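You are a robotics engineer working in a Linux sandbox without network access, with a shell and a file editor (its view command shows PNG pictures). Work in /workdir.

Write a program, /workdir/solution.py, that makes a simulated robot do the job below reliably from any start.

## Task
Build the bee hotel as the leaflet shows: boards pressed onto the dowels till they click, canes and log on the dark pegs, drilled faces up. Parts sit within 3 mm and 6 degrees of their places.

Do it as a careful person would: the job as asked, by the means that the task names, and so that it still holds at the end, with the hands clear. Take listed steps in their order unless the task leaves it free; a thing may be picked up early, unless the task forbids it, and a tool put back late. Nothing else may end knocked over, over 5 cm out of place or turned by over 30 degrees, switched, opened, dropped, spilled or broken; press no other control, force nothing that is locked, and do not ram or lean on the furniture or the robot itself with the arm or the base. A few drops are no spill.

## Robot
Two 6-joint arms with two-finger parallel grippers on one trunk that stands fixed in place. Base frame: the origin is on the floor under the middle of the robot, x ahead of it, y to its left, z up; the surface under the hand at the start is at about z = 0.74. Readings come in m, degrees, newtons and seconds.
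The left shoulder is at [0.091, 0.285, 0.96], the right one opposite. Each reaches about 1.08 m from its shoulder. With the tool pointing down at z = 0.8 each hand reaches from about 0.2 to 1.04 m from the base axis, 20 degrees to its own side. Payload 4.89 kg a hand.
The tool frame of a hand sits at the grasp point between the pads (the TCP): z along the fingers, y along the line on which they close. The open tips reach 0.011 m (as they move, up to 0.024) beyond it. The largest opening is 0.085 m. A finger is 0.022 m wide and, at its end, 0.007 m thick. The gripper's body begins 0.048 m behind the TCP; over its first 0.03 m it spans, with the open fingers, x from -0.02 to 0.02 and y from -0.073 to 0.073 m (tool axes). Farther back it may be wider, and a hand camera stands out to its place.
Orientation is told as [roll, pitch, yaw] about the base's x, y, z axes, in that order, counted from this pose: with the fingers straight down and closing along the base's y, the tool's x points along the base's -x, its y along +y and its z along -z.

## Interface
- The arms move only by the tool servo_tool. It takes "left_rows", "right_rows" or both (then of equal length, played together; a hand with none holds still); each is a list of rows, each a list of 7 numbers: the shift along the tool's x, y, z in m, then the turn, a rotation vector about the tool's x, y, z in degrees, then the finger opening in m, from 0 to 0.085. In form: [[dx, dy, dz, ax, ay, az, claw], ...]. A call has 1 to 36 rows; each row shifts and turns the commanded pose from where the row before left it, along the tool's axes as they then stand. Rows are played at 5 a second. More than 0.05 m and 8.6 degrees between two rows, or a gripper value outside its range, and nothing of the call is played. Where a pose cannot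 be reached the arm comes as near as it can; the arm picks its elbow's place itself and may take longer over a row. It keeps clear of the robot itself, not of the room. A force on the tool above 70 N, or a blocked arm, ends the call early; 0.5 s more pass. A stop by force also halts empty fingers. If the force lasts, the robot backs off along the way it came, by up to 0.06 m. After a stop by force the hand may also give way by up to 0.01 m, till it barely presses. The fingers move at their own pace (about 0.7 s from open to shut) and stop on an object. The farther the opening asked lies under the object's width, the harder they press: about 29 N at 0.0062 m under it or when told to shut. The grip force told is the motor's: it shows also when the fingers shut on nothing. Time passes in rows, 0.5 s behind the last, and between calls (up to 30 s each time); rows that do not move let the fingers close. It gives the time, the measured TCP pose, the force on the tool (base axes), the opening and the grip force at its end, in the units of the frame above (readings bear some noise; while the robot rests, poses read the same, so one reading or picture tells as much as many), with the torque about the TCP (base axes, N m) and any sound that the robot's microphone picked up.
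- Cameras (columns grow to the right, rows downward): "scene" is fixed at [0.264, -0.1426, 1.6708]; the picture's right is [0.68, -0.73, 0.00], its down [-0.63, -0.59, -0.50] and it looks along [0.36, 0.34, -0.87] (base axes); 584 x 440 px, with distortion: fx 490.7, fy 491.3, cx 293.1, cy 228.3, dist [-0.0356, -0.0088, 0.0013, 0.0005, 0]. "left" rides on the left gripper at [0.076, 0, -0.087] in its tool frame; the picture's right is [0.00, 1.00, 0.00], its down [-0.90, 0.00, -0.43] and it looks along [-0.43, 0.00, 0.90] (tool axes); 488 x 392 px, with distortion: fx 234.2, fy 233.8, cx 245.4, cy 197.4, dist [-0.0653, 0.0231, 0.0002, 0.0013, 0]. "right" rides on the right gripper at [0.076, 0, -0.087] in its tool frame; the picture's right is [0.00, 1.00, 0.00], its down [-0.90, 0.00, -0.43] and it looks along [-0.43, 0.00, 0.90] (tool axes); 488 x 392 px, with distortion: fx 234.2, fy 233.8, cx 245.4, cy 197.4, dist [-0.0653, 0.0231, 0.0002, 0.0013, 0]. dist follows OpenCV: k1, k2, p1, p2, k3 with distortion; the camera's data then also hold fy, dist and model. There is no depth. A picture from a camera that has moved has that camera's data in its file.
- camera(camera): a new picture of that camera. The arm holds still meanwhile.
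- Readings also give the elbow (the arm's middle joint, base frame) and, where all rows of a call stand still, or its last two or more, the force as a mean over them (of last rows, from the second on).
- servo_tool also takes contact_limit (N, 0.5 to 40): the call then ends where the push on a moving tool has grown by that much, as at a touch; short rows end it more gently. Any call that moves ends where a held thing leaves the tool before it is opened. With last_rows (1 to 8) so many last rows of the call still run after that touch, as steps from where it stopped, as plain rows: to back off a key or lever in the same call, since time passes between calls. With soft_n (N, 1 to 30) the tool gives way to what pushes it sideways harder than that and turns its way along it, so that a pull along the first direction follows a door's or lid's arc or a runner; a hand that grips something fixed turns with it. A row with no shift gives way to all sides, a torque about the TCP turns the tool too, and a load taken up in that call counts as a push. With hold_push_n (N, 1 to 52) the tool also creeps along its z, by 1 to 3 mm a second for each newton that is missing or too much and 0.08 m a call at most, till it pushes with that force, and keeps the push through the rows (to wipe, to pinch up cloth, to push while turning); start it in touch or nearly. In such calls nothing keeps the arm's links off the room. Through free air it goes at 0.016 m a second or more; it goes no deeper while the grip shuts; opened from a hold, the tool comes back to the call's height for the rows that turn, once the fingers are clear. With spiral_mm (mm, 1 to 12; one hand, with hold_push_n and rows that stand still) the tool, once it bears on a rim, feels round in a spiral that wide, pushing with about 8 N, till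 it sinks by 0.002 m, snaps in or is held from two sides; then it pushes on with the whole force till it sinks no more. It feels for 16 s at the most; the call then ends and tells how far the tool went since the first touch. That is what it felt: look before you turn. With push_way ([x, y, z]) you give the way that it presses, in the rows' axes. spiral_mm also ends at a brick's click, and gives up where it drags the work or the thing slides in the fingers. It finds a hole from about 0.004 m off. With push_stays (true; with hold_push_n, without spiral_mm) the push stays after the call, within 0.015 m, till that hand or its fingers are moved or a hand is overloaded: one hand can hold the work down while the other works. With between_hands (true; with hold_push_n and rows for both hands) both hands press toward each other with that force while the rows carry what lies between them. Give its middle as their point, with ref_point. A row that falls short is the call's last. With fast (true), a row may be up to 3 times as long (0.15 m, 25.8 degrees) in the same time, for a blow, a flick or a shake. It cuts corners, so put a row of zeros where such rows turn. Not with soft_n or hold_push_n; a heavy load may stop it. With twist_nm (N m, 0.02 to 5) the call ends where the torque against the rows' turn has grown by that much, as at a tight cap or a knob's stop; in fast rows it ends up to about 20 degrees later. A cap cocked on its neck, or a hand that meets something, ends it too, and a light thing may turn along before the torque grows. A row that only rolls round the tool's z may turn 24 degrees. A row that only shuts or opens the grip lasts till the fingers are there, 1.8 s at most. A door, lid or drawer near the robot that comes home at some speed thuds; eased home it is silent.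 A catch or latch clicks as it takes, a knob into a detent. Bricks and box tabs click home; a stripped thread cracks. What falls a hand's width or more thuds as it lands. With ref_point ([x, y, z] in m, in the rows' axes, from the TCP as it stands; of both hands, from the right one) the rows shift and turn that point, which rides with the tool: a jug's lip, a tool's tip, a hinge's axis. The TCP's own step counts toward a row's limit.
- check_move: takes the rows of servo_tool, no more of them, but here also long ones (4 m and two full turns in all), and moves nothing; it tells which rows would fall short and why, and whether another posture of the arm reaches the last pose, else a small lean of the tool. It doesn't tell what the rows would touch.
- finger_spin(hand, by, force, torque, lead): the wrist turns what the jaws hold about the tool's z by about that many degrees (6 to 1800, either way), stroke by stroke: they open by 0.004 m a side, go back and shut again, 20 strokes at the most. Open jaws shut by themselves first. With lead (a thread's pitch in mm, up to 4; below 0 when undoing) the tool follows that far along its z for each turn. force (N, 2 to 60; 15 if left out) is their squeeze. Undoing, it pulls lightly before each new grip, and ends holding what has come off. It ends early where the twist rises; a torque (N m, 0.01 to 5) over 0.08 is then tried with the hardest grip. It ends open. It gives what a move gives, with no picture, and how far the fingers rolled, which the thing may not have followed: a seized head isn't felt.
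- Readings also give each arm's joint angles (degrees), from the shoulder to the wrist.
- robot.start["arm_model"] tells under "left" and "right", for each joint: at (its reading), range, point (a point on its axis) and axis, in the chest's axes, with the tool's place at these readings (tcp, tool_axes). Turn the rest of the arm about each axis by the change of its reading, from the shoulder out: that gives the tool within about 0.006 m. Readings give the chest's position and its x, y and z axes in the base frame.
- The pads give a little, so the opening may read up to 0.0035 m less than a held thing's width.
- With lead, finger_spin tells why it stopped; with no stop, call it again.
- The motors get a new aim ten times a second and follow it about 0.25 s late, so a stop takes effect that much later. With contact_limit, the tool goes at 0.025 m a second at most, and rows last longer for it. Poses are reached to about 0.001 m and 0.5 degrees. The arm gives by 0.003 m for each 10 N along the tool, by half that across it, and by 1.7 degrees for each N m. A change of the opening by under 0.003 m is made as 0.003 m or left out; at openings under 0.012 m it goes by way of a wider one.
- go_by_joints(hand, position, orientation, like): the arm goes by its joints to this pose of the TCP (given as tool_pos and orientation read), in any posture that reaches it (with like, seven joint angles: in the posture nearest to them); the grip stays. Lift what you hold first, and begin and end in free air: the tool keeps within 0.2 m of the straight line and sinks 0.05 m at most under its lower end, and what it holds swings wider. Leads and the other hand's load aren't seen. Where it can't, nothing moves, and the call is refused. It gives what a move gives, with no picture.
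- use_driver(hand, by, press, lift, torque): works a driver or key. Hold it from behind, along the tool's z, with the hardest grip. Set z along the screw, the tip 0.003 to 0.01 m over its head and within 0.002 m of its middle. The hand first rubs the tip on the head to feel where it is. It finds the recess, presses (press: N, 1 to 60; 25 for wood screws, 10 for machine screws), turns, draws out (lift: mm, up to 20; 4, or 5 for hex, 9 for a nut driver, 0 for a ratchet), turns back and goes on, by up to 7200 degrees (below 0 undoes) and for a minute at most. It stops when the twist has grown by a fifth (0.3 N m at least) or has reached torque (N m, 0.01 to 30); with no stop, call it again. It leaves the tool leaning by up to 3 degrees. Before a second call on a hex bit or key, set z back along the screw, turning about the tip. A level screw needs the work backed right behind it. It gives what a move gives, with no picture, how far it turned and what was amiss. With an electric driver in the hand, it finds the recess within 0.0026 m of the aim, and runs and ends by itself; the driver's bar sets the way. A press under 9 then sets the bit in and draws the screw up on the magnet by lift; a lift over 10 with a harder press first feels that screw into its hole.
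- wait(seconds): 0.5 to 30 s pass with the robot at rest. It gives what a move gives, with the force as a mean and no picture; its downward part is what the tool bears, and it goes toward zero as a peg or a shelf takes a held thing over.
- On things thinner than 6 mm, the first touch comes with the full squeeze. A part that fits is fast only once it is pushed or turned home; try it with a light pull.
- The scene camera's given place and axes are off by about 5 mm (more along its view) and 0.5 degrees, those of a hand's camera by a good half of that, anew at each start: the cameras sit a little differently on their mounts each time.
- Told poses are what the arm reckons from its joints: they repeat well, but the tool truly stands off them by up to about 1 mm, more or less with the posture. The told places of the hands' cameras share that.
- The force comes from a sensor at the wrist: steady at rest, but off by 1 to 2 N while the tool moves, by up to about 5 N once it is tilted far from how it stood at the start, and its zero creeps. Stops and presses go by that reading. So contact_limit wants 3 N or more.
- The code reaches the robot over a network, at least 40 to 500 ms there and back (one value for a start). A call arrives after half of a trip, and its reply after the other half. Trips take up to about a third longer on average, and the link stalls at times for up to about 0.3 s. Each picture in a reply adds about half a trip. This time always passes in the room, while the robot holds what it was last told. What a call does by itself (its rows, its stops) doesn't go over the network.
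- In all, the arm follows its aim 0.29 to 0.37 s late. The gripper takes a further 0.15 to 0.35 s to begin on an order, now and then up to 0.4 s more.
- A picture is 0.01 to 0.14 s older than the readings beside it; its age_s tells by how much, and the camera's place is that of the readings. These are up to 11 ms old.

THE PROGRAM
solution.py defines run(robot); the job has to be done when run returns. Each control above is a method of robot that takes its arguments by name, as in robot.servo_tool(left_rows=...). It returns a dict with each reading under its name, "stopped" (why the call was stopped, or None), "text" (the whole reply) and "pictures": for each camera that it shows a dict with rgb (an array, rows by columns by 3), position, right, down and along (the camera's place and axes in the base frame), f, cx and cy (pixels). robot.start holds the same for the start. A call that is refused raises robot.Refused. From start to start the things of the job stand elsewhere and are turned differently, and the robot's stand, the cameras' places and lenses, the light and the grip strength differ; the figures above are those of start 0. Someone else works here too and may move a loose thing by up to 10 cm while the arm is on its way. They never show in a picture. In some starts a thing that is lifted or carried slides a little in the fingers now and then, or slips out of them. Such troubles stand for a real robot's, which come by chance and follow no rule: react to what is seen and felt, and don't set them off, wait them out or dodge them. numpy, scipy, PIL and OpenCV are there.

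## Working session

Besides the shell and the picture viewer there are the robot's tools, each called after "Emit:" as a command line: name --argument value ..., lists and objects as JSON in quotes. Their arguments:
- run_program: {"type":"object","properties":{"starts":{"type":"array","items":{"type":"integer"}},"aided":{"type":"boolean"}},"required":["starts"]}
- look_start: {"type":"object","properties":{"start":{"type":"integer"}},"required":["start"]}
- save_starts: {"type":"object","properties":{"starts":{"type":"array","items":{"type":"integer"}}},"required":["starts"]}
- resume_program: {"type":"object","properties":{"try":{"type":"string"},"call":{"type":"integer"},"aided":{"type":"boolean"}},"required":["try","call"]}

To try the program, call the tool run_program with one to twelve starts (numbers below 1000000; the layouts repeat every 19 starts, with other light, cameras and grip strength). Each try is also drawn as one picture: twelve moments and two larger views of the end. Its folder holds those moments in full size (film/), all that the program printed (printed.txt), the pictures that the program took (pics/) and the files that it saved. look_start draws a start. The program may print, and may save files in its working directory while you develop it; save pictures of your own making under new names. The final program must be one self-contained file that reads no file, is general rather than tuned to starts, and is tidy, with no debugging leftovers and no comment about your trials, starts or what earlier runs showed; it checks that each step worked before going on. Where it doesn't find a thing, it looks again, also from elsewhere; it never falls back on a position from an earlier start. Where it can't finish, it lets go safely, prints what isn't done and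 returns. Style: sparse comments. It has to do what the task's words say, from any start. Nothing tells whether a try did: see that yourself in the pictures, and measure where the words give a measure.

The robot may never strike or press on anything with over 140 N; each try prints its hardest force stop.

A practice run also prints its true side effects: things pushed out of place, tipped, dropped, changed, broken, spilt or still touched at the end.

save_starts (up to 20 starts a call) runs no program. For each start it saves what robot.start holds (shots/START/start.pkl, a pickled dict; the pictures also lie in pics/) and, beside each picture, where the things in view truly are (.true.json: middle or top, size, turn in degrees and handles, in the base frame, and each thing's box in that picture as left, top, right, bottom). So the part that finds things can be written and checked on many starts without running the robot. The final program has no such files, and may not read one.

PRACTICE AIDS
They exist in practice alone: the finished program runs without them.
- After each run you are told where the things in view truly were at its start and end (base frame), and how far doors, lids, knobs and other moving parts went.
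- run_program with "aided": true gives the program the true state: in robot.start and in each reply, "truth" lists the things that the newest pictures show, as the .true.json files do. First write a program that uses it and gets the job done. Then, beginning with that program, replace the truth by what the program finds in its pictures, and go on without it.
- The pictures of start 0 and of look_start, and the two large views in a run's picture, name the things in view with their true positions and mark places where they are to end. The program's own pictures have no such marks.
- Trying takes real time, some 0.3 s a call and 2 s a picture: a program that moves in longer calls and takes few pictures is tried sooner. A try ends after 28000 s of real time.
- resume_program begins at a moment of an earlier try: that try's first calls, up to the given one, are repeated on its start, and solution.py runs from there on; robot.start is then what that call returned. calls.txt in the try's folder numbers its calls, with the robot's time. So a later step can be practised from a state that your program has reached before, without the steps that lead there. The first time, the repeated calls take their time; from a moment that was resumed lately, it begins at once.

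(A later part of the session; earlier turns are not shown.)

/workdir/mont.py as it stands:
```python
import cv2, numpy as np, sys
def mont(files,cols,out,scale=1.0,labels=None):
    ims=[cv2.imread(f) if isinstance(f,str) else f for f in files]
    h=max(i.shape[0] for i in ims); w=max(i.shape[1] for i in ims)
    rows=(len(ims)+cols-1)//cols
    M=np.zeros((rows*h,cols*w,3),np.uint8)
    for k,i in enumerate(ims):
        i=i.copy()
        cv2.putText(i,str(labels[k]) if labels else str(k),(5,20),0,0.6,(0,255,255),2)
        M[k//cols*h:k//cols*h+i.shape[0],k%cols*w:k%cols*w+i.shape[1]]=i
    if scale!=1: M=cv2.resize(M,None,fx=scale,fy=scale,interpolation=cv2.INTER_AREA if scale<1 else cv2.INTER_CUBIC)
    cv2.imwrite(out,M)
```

Emit:
run_program --starts '[0]' --aided true

```text
start 0: the program ran to its end; ended at 24 s after 26 calls; force stops 0; side effects: none; picture: runs/003_start0/film.png
truly, at the start (base frame, m): back board middle [0.677, 0.279, 0.796], turned -78.0 degrees; cross board middle [0.701, 0.496, 0.783], turned -108.0 degrees; cross board middle [0.758, 0.478, 0.783], turned -108.0 degrees; cross board middle [0.815, 0.459, 0.783], turned -108.0 degrees; side board middle [0.723, 0.13, 0.783], turned -85.0 degrees; roof board middle [0.576, 0.649, 0.798], turned -108.0 degrees; side board middle [0.728, 0.07, 0.783], turned -85.0 degrees; roof board middle [0.639, 0.629, 0.798], turned -108.0 degrees; drilled block middle [0.831, 0.256, 0.782], turned -16.0 degrees; drilled block middle [0.516, 0.133, 0.782], turned -164.0 degrees; drilled log middle [0.592, 0.094, 0.782], turned -152.0 degrees; bamboo cane middle [0.617, -0.03, 0.794], turned -99.0 degrees; bamboo cane middle [0.61, -0.078, 0.794], turned -99.0 degrees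; bamboo cane middle [0.603, -0.125, 0.794], turned -99.0 degrees; bamboo cane middle [0.665, -0.037, 0.794], turned -99.0 degrees; bamboo cane middle [0.658, -0.085, 0.794], turned -99.0 degrees
truly, at the end (base frame, m): back board middle [0.677, 0.279, 0.796], turned -78.0 degrees; cross board middle [0.701, 0.496, 0.783], turned -108.0 degrees; cross board middle [0.758, 0.478, 0.783], turned -108.0 degrees; cross board middle [0.815, 0.459, 0.783], turned -108.0 degrees; side board middle [0.723, 0.13, 0.783], turned -85.0 degrees; roof board middle [0.576, 0.649, 0.798], turned -108.0 degrees; side board middle [0.728, 0.07, 0.783], turned -85.0 degrees; roof board middle [0.639, 0.629, 0.798], turned -108.0 degrees; drilled block middle [0.831, 0.256, 0.782], turned -16.0 degrees; drilled block middle [0.516, 0.133, 0.782], turned -164.0 degrees; drilled log middle [0.592, 0.094, 0.782], turned -152.0 degrees; bamboo cane middle [0.617, -0.03, 0.794], turned -99.0 degrees; bamboo cane middle [0.61, -0.078, 0.794], turned -99.0 degrees; bamboo cane middle [0.603, -0.125, 0.794], turned -99.0 degrees; bamboo cane middle [0.665, -0.037, 0.794], turned -99.0 degrees; bamboo cane middle [0.658, -0.085, 0.794], turned -99.0 degrees
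None [0.7956, 0.2697, 1.0363] [-0.2, -14.8, 0.2] []
taken
clock: 2.4
left_tool_pos: [0.7956, 0.2697, 1.0363]
left_orientation: [-0.2, -14.8, 0.2]
left_ft_force: [-0.3, -0.4, 0.9]
left_ft_torque: [0.02, -0.02, 0.01]
left_finger_gap: 0.0853
left_finger_force: 0.1
left_joint angles: [1.3, 27.9, 0.0, 75.5, 118.2, 90.2, 1.4]
left_elbow: [0.259, 0.4079, 1.3359]
right_tool_pos: [0.6261, -0.1645, 1.0732]
right_orientation: [0.0, 0.0, -0.1]
right_ft_force: [-0.1, -0.2, -0.1]
right_ft_torque: [0.04, -0.02, 0.0]
right_finger_gap: 0.0853
right_finger_force: 0.1
right_joint angles: [11.8, 16.1, 0.0, 81.6, 97.7, 90.0, 11.9]
right_elbow: [0.1741, -0.3889, 1.3678]
left joints allow a turn about the tool's z of: [170.0, -170.0]
chest position: [0.0001, -0.0001, 0.96]
chest axes: [[1.0, -0.0001, 0.0], [0.0001, 1.0, 0.0001], [0.0, -0.0001, 1.0]]
None [1.0053, 0.3599, 0.9837] [-0.2, -24.9, 0.2] []
None [1.0057, 0.2607, 0.9834] [-0.1, -25.0, 0.2] []
None [1.0054, 0.1609, 0.9835] [-0.1, -25.0, 0.2] []
None [1.0033, 0.1164, 0.9826] [-0.2, -25.3, 0.2] []
None [0.9537, 0.1169, 0.8932] [-0.2, -25.3, 0.2] []
None [0.9538, 0.2169, 0.893] [-0.3, -25.2, 0.2] []
None [0.9546, 0.3164, 0.893] [-0.3, -25.2, 0.2] []
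None [0.9543, 0.4162, 0.8923] [-0.3, -25.2, 0.2] []
None [0.8736, 0.3359, 0.9621] [0.1, -0.7, 0.0] []
None [0.6585, 0.3366, 0.8986] [0.1, 9.4, 0.1] []
None [0.6904, 0.3363, 0.8713] [-0.2, 24.8, 0.0] []
None [0.6745, 0.3366, 0.8706] [-0.2, -0.2, 0.0] []
```

```bash
cd /workdir; ls runs/003_start0 runs/003_start0/pics runs/003_start0/film; cat runs/003_start0/calls.txt | head -12; python3 -c "
from mont import *
import glob
f=sorted(glob.glob('runs/003_start0/pics/*_left.png'))
print(f)
f=[x for x in f if '000_' not in x]
mont(f[1:5],2,'tmp/m0.png',2)
mont(f[5:9],2,'tmp/m1.png',2)
mont(f[9:13],2,'tmp/m2.png',2)
"
```

```text
runs/003_start0:
calls.txt
film
film.png
pics
printed.txt
solution.py

runs/003_start0/film:
00_0s.png
01_0s.png
02_6s.png
03_6s.png
04_12s.png
05_12s.png
06_17s.png
07_17s.png
08_22s.png
09_22s.png
10_24s.png
11_24s.png

runs/003_start0/pics:
000_left.json
000_left.png
000_right.json
000_right.png
000_scene.json
000_scene.png
002_left.json
002_left.png
004_left.json
004_left.png
007_left.json
007_left.png
009_left.json
009_left.png
011_left.json
011_left.png
013_left.json
013_left.png
016_left.json
016_left.png
018_left.json
018_left.png
020_left.json
020_left.png
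023_left.json
023_left.png
025_left.json
025_left.png
028_left.json
028_left.png
030_left.json
030_left.png
1 2.4 s servo_tool
2 2.6 s camera
3 4.7 s servo_tool
4 4.9 s camera
5 6.4 s servo_tool
6 6.6 s camera
7 8.1 s servo_tool
8 8.3 s camera
9 9.6 s servo_tool
10 9.8 s camera
11 11.4 s servo_tool
12 11.5 s camera
['runs/003_start0/pics/000_left.png', 'runs/003_start0/pics/002_left.png', 'runs/003_start0/pics/004_left.png', 'runs/003_start0/pics/007_left.png', 'runs/003_start0/pics/009_left.png', 'runs/003_start0/pics/011_left.png', 'runs/003_start0/pics/013_left.png', 'runs/003_start0/pics/016_left.png', 'runs/003_start0/pics/018_left.png', 'runs/003_start0/pics/020_left.png', 'runs/003_start0/pics/023_left.png', 'runs/003_start0/pics/025_left.png', 'runs/003_start0/pics/028_left.png', 'runs/003_start0/pics/030_left.png']
```

View /workdir/tmp/m0.png

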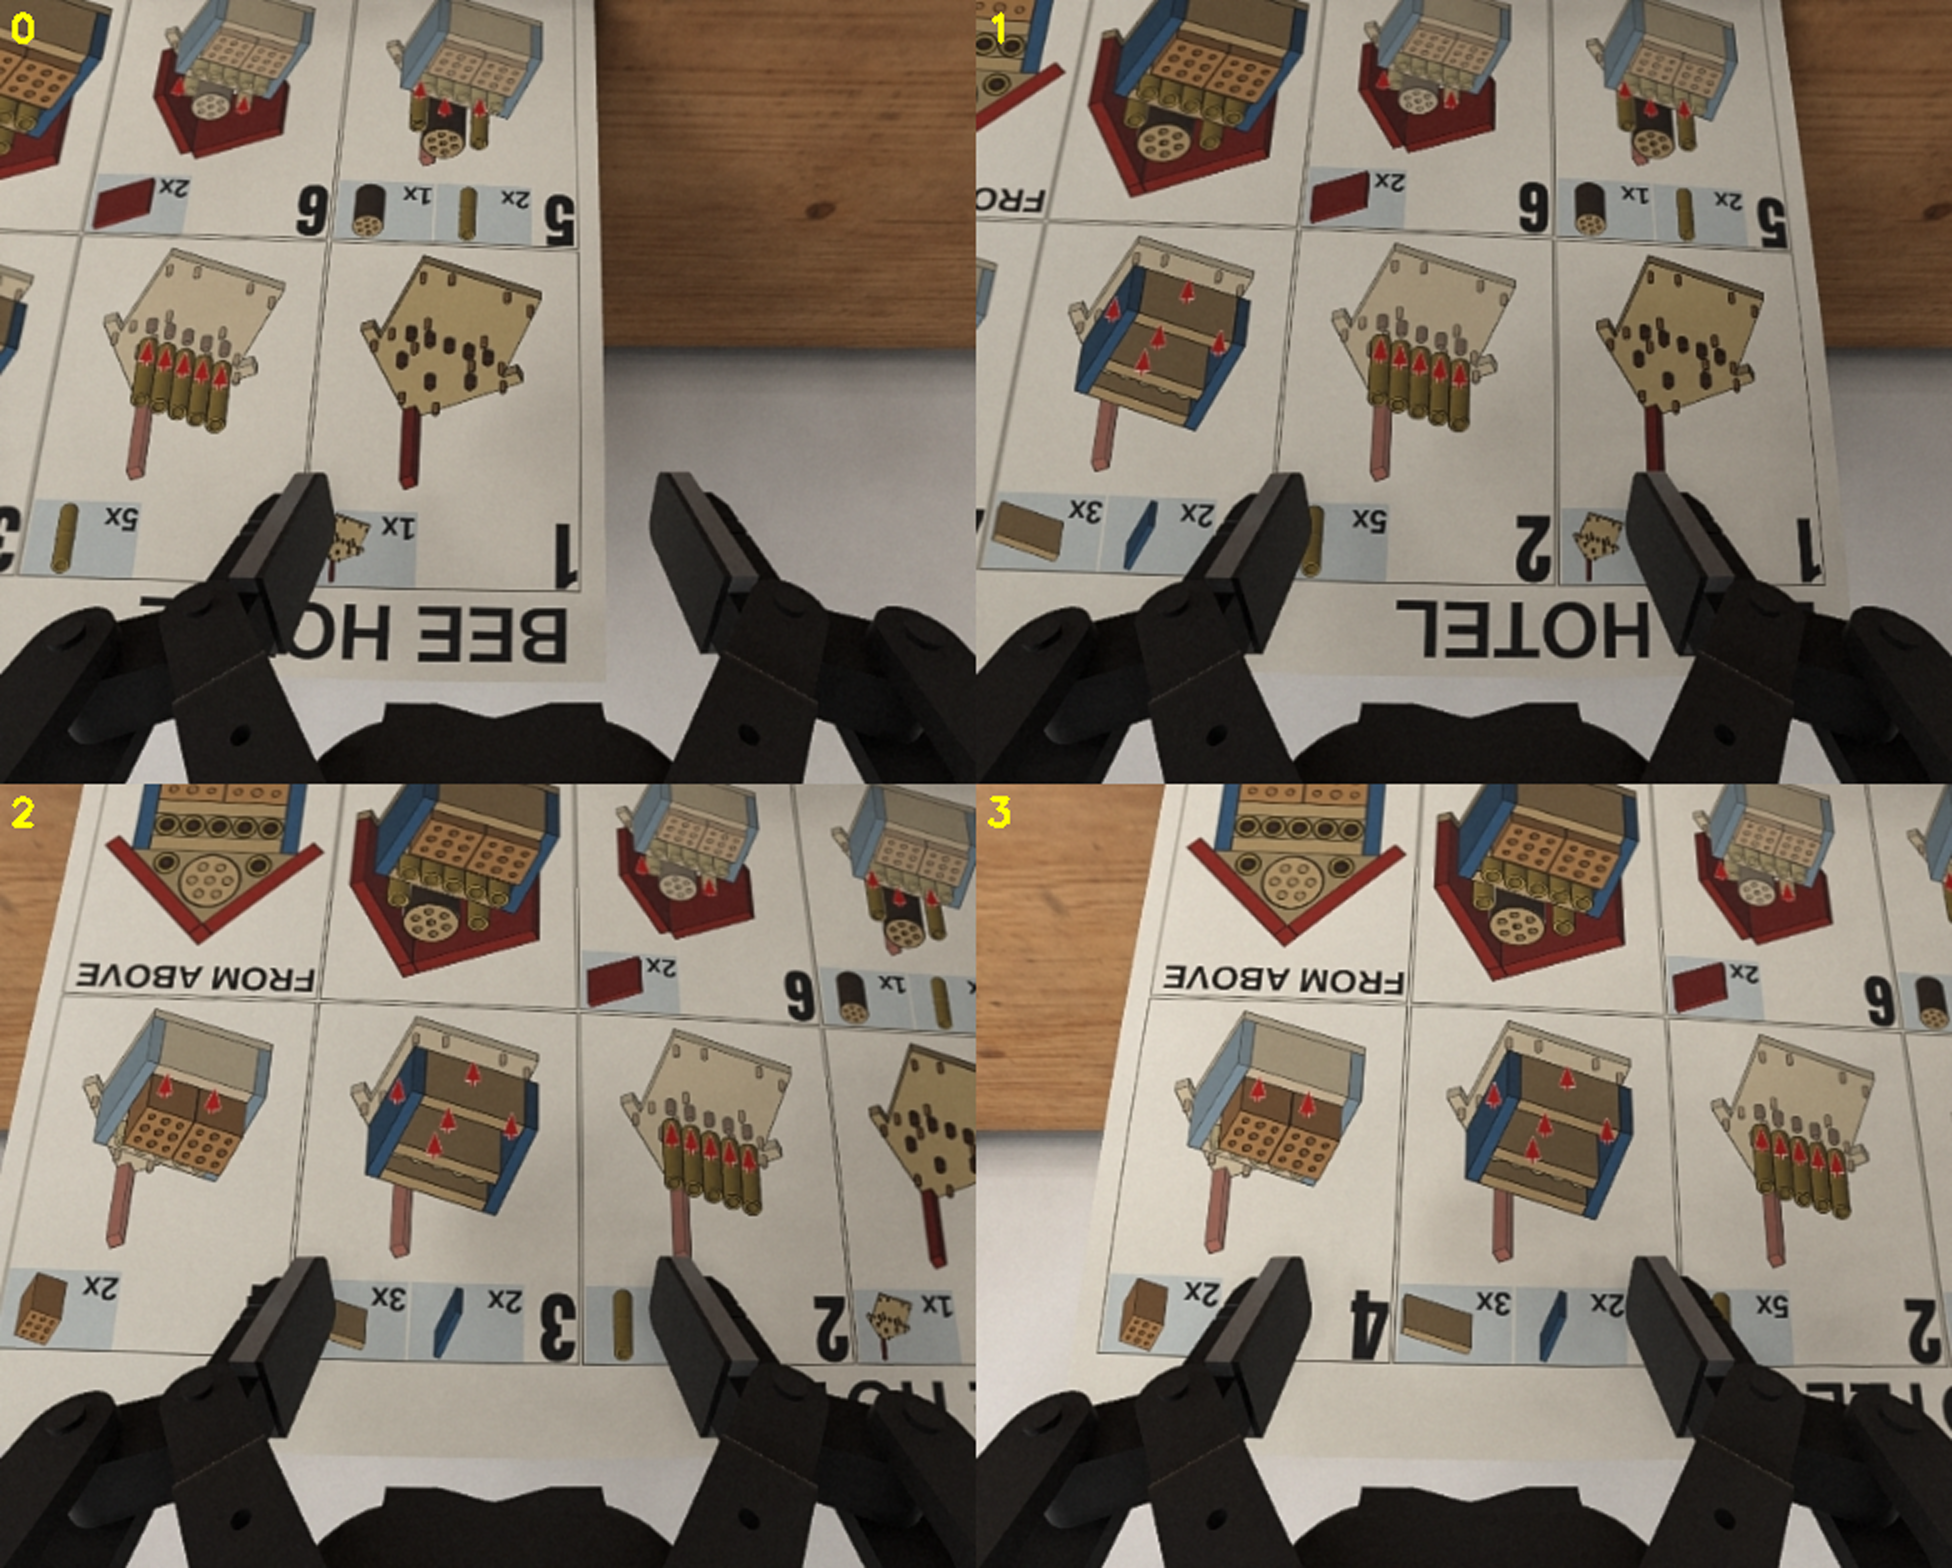

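View /workdir/tmp/m1.png

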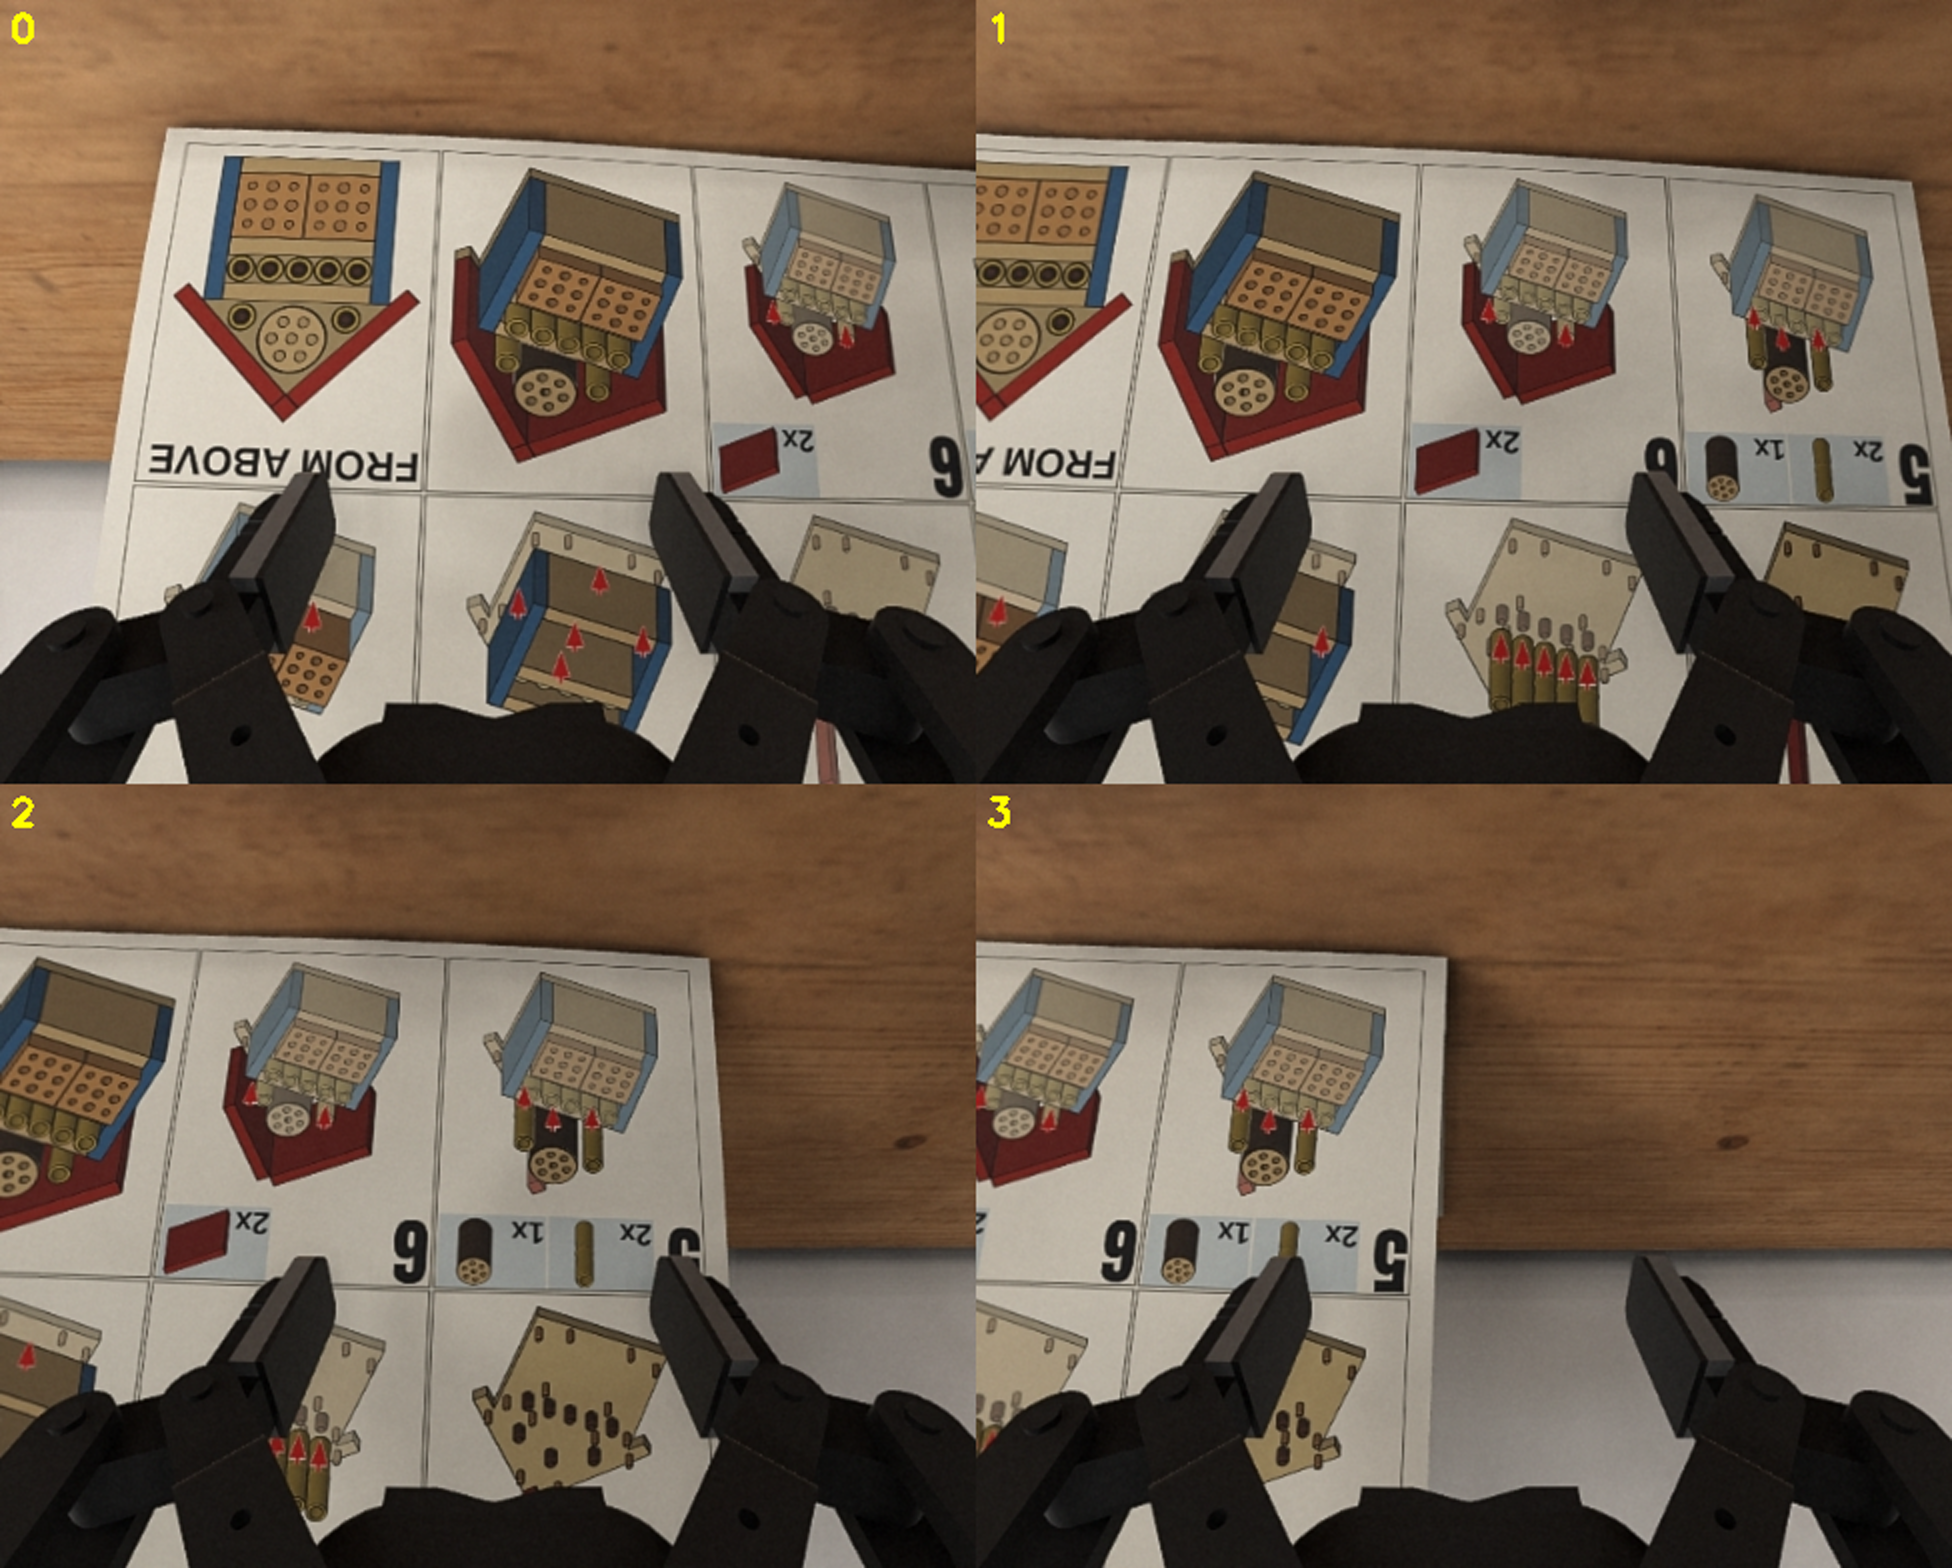

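View /workdir/tmp/m2.png

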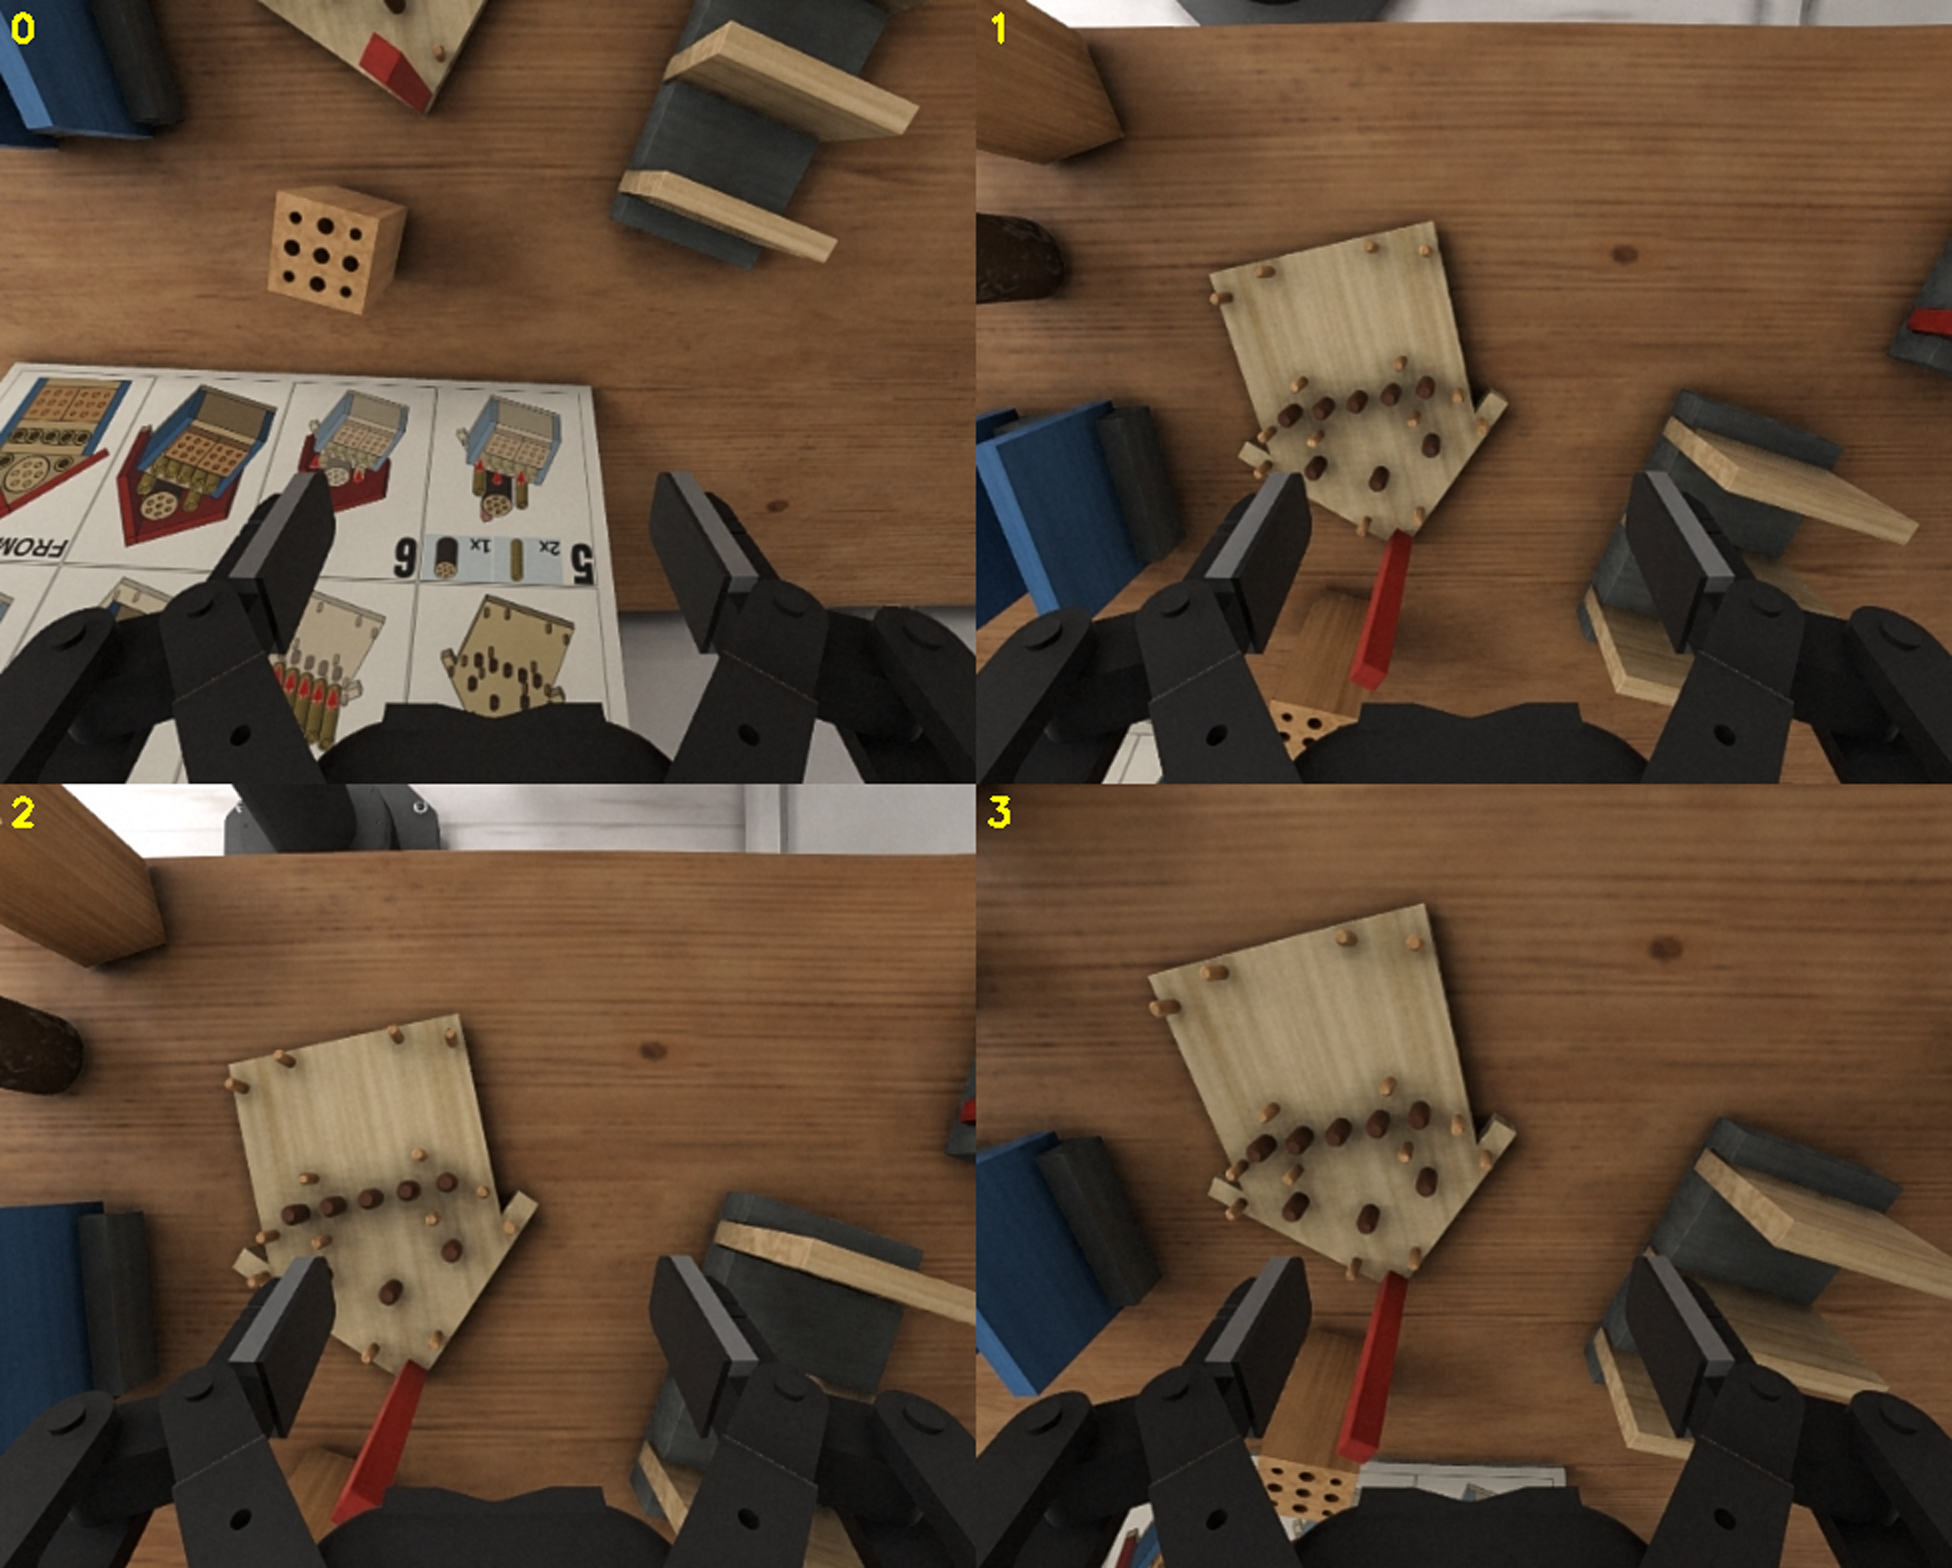

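View /workdir/runs/003_start0/film.png

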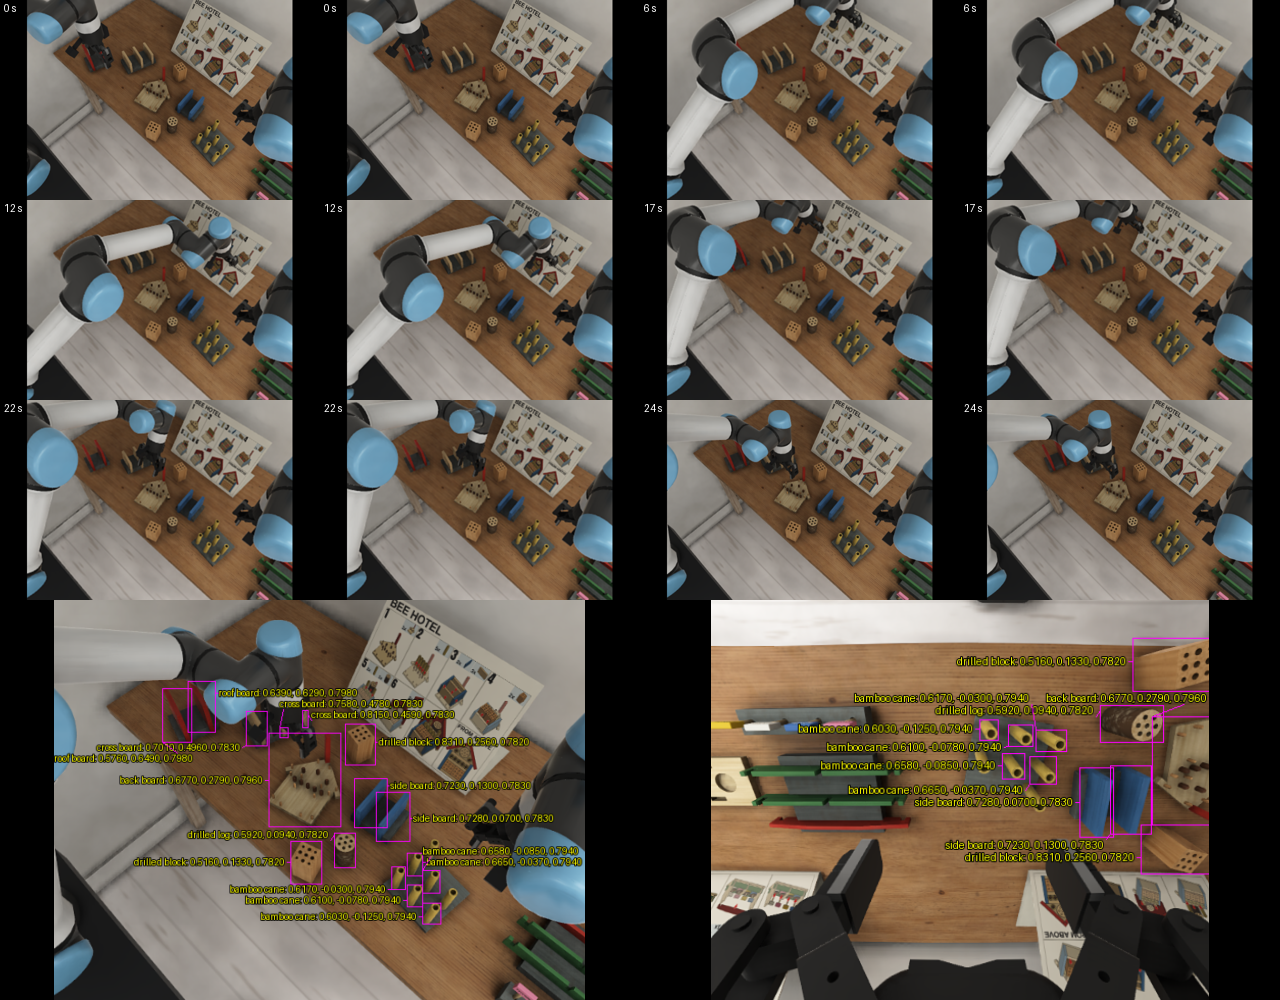

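```bash
cd /workdir; cat > base.py <<'E'
import numpy as np
from scipy.spatial.transform import Rotation as Rot
R0=np.diag([-1.,1.,-1.])
def ori(r,p,y): return Rot.from_euler('xyz',[r,p,y],degrees=True).as_matrix()@R0
class Arm:
    def __init__(s,robot,h):
        s.r=robot;s.h=h;s.g=robot.start[h+'_finger_gap'] if robot.start[h+'_finger_force']<5 else 0.0;s.g=min(s.g,0.085);s.upd(robot.start)
    def upd(s,o):
        s.last=o;s.p=np.array(o[s.h+'_tool_pos']);s.R=ori(*o[s.h+'_orientation'])
    def show(s,tag=''):
        o=s.last;h=s.h
        print(tag,o['clock'],o['stopped'],o[h+'_tool_pos'],o[h+'_orientation'],'F',o[h+'_ft_force'],'T',o[h+'_ft_torque'],'g',o[h+'_finger_gap'],o[h+'_finger_force'],[l for l in o['text'].split('\n') if ':' not in l or not l.startswith(('left','right','clock','chest'))])
    def go(s,p=None,R=None,g=None,step=0.04,n=1,quiet=False,**k):
        if g is not None: s.g=g
        p=s.p if p is None else np.array(p,float)
        R=s.R if R is None else R
        rv=Rot.from_matrix(s.R.T@R).as_rotvec()
        n=int(max(n,np.ceil(np.linalg.norm(p-s.p)/step),np.ceil(np.degrees(np.linalg.norm(rv))/8)))
        rows=[];Rc=s.R
        for i in range(n):
            rows.append(list(Rc.T@(p-s.p)/n)+list(np.degrees(rv/n))+[s.g]); Rc=Rc@Rot.from_rotvec(rv/n).as_matrix()
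        o=s.r.servo_tool(**{s.h+'_rows':[[float(x) for x in r] for r in rows]},**k)
        s.upd(o)
        if not quiet: s.show('go %s'%np.round(p,4))
        return o
    def rows(s,rows,**k):
        o=s.r.servo_tool(**{s.h+'_rows':[[float(x) for x in r] for r in rows]},**k); s.upd(o); s.show('rows'); return o
    def grip(s,g,n=1):
        s.g=g; return s.rows([[0,0,0,0,0,0,g]]*n)
    def pic(s):
        o=s.r.camera(camera=s.h); s.upd(o); return o['pictures'][s.h]
    def look(s,campos,R):
        s.go(np.array(campos)-R@np.array([0.076,0,-0.087]),R)
        return s.pic()
    def lookat(s,P,d,R,v=-0.15):
        a=R@np.array([-0.43,0,0.903]); dn=R@np.array([-0.903,0,-0.43])
        r=a+v*dn; r/=np.linalg.norm(r)
        return s.look(np.array(P)-d*r,R)
E
cat base.py > solution.py; cat >> solution.py <<'E'
def run(robot):
    L=Arm(robot,'left'); Rr=Arm(robot,'right')
    Rr.go([0.45,-0.5,1.1],ori(0,0,0))
    B=[0.677,0.279,0.752]
    for yaw in (0,-60,-120,-165,-60,60,120,165):
        if yaw==-60 and L.last['left_orientation'][2]<-100:
            L.go(None,ori(0,0,-60)); L.go(None,ori(0,0,0)); continue
        for pitch,d in ((0,0.25),(20,0.25),(-15,0.28)):
            L.lookat(B,d,ori(0,pitch,yaw))
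    L.go([0.68,0.2,0.98],ori(0,0,80)); L.go(None,ori(0,0,0))
    for P in ([0.65,-0.07,0.78],[0.725,0.1,0.78],[0.758,0.478,0.78],[0.6,0.64,0.79],[0.55,0.11,0.79]):
        for yaw,pitch in ((0,0),(70,0),(0,20)):
            L.lookat(P,0.24,ori(0,pitch,yaw))
E
```

```text
(no output)
```

Emit:
run_program --starts '[0]'

```text
start 0: the program crashed; ended at 6 s after 3 calls; force stops 0; side effects: none; picture: runs/004_start0/film.png
truly, at the start (base frame, m): back board middle [0.677, 0.279, 0.796], turned -78.0 degrees; cross board middle [0.701, 0.496, 0.783], turned -108.0 degrees; cross board middle [0.758, 0.478, 0.783], turned -108.0 degrees; cross board middle [0.815, 0.459, 0.783], turned -108.0 degrees; side board middle [0.723, 0.13, 0.783], turned -85.0 degrees; roof board middle [0.576, 0.649, 0.798], turned -108.0 degrees; side board middle [0.728, 0.07, 0.783], turned -85.0 degrees; roof board middle [0.639, 0.629, 0.798], turned -108.0 degrees; drilled block middle [0.831, 0.256, 0.782], turned -16.0 degrees; drilled block middle [0.516, 0.133, 0.782], turned -164.0 degrees; drilled log middle [0.592, 0.094, 0.782], turned -152.0 degrees; bamboo cane middle [0.617, -0.03, 0.794], turned -99.0 degrees; bamboo cane middle [0.61, -0.078, 0.794], turned -99.0 degrees; bamboo cane middle [0.603, -0.125, 0.794], turned -99.0 degrees; bamboo cane middle [0.665, -0.037, 0.794], turned -99.0 degrees; bamboo cane middle [0.658, -0.085, 0.794], turned -99.0 degrees
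truly, at the end (base frame, m): back board middle [0.691, 0.327, 0.796], turned -76.0 degrees; cross board middle [0.701, 0.496, 0.783], turned -108.0 degrees; cross board middle [0.758, 0.478, 0.783], turned -108.0 degrees; cross board middle [0.815, 0.459, 0.783], turned -108.0 degrees; side board middle [0.723, 0.13, 0.783], turned -85.0 degrees; roof board middle [0.576, 0.649, 0.798], turned -108.0 degrees; side board middle [0.728, 0.07, 0.783], turned -85.0 degrees; roof board middle [0.639, 0.629, 0.798], turned -108.0 degrees; drilled block middle [0.831, 0.256, 0.782], turned -16.0 degrees; drilled block middle [0.516, 0.133, 0.782], turned -164.0 degrees; drilled log middle [0.592, 0.094, 0.782], turned -152.0 degrees; bamboo cane middle [0.617, -0.03, 0.794], turned -99.0 degrees; bamboo cane middle [0.61, -0.078, 0.794], turned -99.0 degrees; bamboo cane middle [0.603, -0.125, 0.794], turned -99.0 degrees; bamboo cane middle [0.665, -0.037, 0.794], turned -99.0 degrees; bamboo cane middle [0.658, -0.085, 0.794], turned -99.0 degrees
go [ 0.45 -0.5   1.1 ] 2.8 None [0.45, -0.5002, 1.0998] [0.2, -0.1, -0.1] F [-0.5, -0.2, 0.2] T [0.02, -0.06, 0.01] g 0.0853 0.0 []
go [0.6802 0.279  0.9042] 5.2 None [0.6795, 0.2787, 0.9036] [0.0, 0.1, -0.1] F [0.2, -0.2, 0.2] T [0.03, 0.04, 0.02] g 0.0853 0.1 []
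Traceback (most recent call last):
  File "solution.py", line 47, in run
    L.lookat(B,d,ori(0,pitch,yaw))
    ~~~~~~~~^^^^^^^^^^^^^^^^^^^^^^
  File "solution.py", line 38, in lookat
    return s.look(np.array(P)-d*r,R)
           ~~~~~~^^^^^^^^^^^^^^^^^^^
  File "solution.py", line 34, in look
    return s.pic()
           ~~~~~^^
  File "solution.py", line 31, in pic
    o=s.r.camera(camera=s.h); s.upd(o); return o['pictures'][s.h]
                              ~~~~~^^^
  File "solution.py", line 9, in upd
    s.last=o;s.p=np.array(o[s.h+'_tool_pos']);s.R=ori(*o[s.h+'_orientation'])
                          ~^^^^^^^^^^^^^^^^^
KeyError: 'left_tool_pos'
```

```bash
cd /workdir; sed -i "s/o=s.r.camera(camera=s.h); s.upd(o); return/o=s.r.camera(camera=s.h); s.shot=o; return/" base.py
cat base.py > solution.py; cat >> solution.py <<'E'
def run(robot):
    L=Arm(robot,'left'); Rr=Arm(robot,'right')
    Rr.go([0.45,-0.5,1.1],ori(0,0,0))
    B=[0.677,0.279,0.752]
    L.lookat(B,0.25,ori(0,0,0))
    print({k:v for k,v in L.shot.items() if k!='pictures'})
    for yaw in (0,-60,-120,-165,-60,60,120,165):
        if yaw==-60 and L.last['left_orientation'][2]<-100:
            L.go(None,ori(0,0,-60)); L.go(None,ori(0,0,0)); continue
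        for pitch,d in ((0,0.25),(20,0.25),(-15,0.28)):
            for t in L.shot['truth']:
                if t['name']=='back board': B=t['centre'][:2]+[0.752]
            print(B)
            L.lookat(B,d,ori(0,pitch,yaw))
    L.go([0.68,0.2,0.98],ori(0,0,80)); L.go(None,ori(0,0,0))
    for P in ([0.65,-0.07,0.78],[0.725,0.1,0.78],[0.758,0.478,0.78],[0.6,0.64,0.79],[0.55,0.11,0.79]):
        for yaw,pitch in ((0,0),(70,0),(0,20)):
            L.lookat(P,0.24,ori(0,pitch,yaw))
E
```

```text
(no output)
```

Emit:
run_program --starts '[0]' --aided true

```text
start 0: the program ran to its end; ended at 105 s after 79 calls; force stops 0; side effects: none; picture: runs/005_start0/film.png
truly, at the start (base frame, m): back board middle [0.677, 0.279, 0.796], turned -78.0 degrees; cross board middle [0.701, 0.496, 0.783], turned -108.0 degrees; cross board middle [0.758, 0.478, 0.783], turned -108.0 degrees; cross board middle [0.815, 0.459, 0.783], turned -108.0 degrees; side board middle [0.723, 0.13, 0.783], turned -85.0 degrees; roof board middle [0.576, 0.649, 0.798], turned -108.0 degrees; side board middle [0.728, 0.07, 0.783], turned -85.0 degrees; roof board middle [0.639, 0.629, 0.798], turned -108.0 degrees; drilled block middle [0.831, 0.256, 0.782], turned -16.0 degrees; drilled block middle [0.516, 0.133, 0.782], turned -164.0 degrees; drilled log middle [0.592, 0.094, 0.782], turned -152.0 degrees; bamboo cane middle [0.617, -0.03, 0.794], turned -99.0 degrees; bamboo cane middle [0.61, -0.078, 0.794], turned -99.0 degrees; bamboo cane middle [0.603, -0.125, 0.794], turned -99.0 degrees; bamboo cane middle [0.665, -0.037, 0.794], turned -99.0 degrees; bamboo cane middle [0.658, -0.085, 0.794], turned -99.0 degrees
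truly, at the end (base frame, m): back board middle [0.677, 0.279, 0.796], turned -78.0 degrees; cross board middle [0.701, 0.496, 0.783], turned -108.0 degrees; cross board middle [0.758, 0.478, 0.783], turned -108.0 degrees; cross board middle [0.815, 0.459, 0.783], turned -108.0 degrees; side board middle [0.723, 0.13, 0.783], turned -85.0 degrees; roof board middle [0.576, 0.649, 0.798], turned -108.0 degrees; side board middle [0.728, 0.07, 0.783], turned -85.0 degrees; roof board middle [0.639, 0.629, 0.798], turned -108.0 degrees; drilled block middle [0.831, 0.256, 0.782], turned -16.0 degrees; drilled block middle [0.516, 0.133, 0.782], turned -164.0 degrees; drilled log middle [0.592, 0.094, 0.782], turned -152.0 degrees; bamboo cane middle [0.617, -0.03, 0.794], turned -99.0 degrees; bamboo cane middle [0.61, -0.078, 0.794], turned -99.0 degrees; bamboo cane middle [0.603, -0.125, 0.794], turned -99.0 degrees; bamboo cane middle [0.665, -0.037, 0.794], turned -99.0 degrees; bamboo cane middle [0.658, -0.085, 0.794], turned -99.0 degrees
0.2] T [0.11, -0.01, 0.02] g 0.0853 0.2 []
[0.677, 0.279, 0.752]
go [0.7274 0.2655 0.9253] 54.5 None [0.728, 0.2657, 0.9257] [0.1, -15.0, 165.4] F [0.5, 0.1, -0.8] T [-0.01, 0.1, 0.02] g 0.0853 0.1 []
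go [0.68 0.2  0.98] 57.8 None [0.6794, 0.1997, 0.9799] [0.0, 0.1, 79.8] F [0.2, 0.1, -0.2] T [-0.01, 0.04, 0.01] g 0.0853 0.1 []
go [0.6794 0.1997 0.9799] 60.6 None [0.6791, 0.2, 0.9798] [-0.1, -0.2, -0.2] F [0.3, -0.2, -0.1] T [0.01, 0.03, 0.02] g 0.0853 0.0 []
go [ 0.6561 -0.07    0.9226] 63.0 None [0.6562, -0.0698, 0.9215] [0.1, 0.0, -0.1] F [0.4, 0.3, 0.1] T [-0.05, 0.06, -0.01] g 0.0853 0.1 []
go [ 0.6521 -0.0643  0.9226] 65.9 None [0.6523, -0.064, 0.9225] [0.1, -0.1, 70.1] F [0.3, -0.5, -0.2] T [0.06, 0.03, 0.0] g 0.0853 0.1 []
go [ 0.7045 -0.07    0.9119] 69.0 None [0.7048, -0.0699, 0.9111] [-0.2, 20.2, 0.1] F [0.9, 0.2, -0.5] T [-0.04, 0.15, 0.03] g 0.0853 0.1 []
go [0.7311 0.1    0.9226] 71.1 None [0.7306, 0.1, 0.9231] [-0.2, 0.0, 0.0] F [0.0, -0.5, 0.1] T [0.06, -0.02, 0.0] g 0.0853 0.0 []
go [0.7271 0.1057 0.9226] 73.9 None [0.7278, 0.1056, 0.9226] [0.0, -0.1, 69.9] F [0.4, -0.6, -0.2] T [0.09, 0.05, 0.0] g 0.0853 0.1 []
go [0.7795 0.1    0.9119] 77.0 None [0.7789, 0.0998, 0.9114] [0.0, 19.8, -0.1] F [0.5, -0.1, -0.3] T [0.0, 0.08, 0.01] g 0.0853 0.1 []
go [0.7641 0.478  0.9226] 80.1 None [0.7637, 0.4777, 0.9245] [0.1, 0.0, 0.0] F [0.0, -0.5, 0.3] T [0.07, 0.0, 0.01] g 0.0853 0.0 []
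go [0.7601 0.4837 0.9226] 83.0 None [0.7596, 0.4841, 0.9227] [0.4, 0.0, 70.2] F [0.2, -0.5, -0.3] T [0.08, 0.03, 0.0] g 0.0853 0.0 []
go [0.8125 0.478  0.9119] 86.1 None [0.8127, 0.478, 0.9121] [0.1, 19.8, 0.2] F [0.2, 0.8, -0.3] T [-0.11, 0.03, 0.07] g 0.0853 0.1 []
go [0.6061 0.64   0.9326] 88.5 None [0.6071, 0.6406, 0.9314] [-0.3, -0.3, -0.2] F [0.4, -0.7, -0.2] T [0.11, 0.06, 0.01] g 0.0853 0.1 []
go [0.6021 0.6457 0.9326] 91.4 None [0.6021, 0.6459, 0.9325] [0.2, 0.0, 70.0] F [0.2, -0.5, -0.2] T [0.06, 0.01, -0.01] g 0.0853 0.0 []
go [0.6545 0.64   0.9219] 94.5 None [0.6541, 0.6398, 0.9219] [0.1, 20.1, -0.1] F [0.1, 0.0, -0.4] T [-0.01, 0.05, 0.02] g 0.0853 0.0 []
go [0.5561 0.11   0.9326] 98.5 None [0.5564, 0.1096, 0.9332] [0.0, 0.1, -0.1] F [0.3, 0.3, -0.1] T [-0.06, 0.05, 0.01] g 0.0853 0.1 []
go [0.5521 0.1157 0.9326] 101.3 None [0.5522, 0.1156, 0.9319] [-0.1, 0.1, 70.3] F [0.8, -0.5, 0.1] T [0.08, 0.11, 0.01] g 0.0853 0.1 []
go [0.6045 0.11   0.9219] 104.4 None [0.6049, 0.1103, 0.9221] [-0.2, 19.9, -0.3] F [0.7, 0.1, -0.9] T [-0.02, 0.15, 0.03] g 0.0853 0.0 []
```

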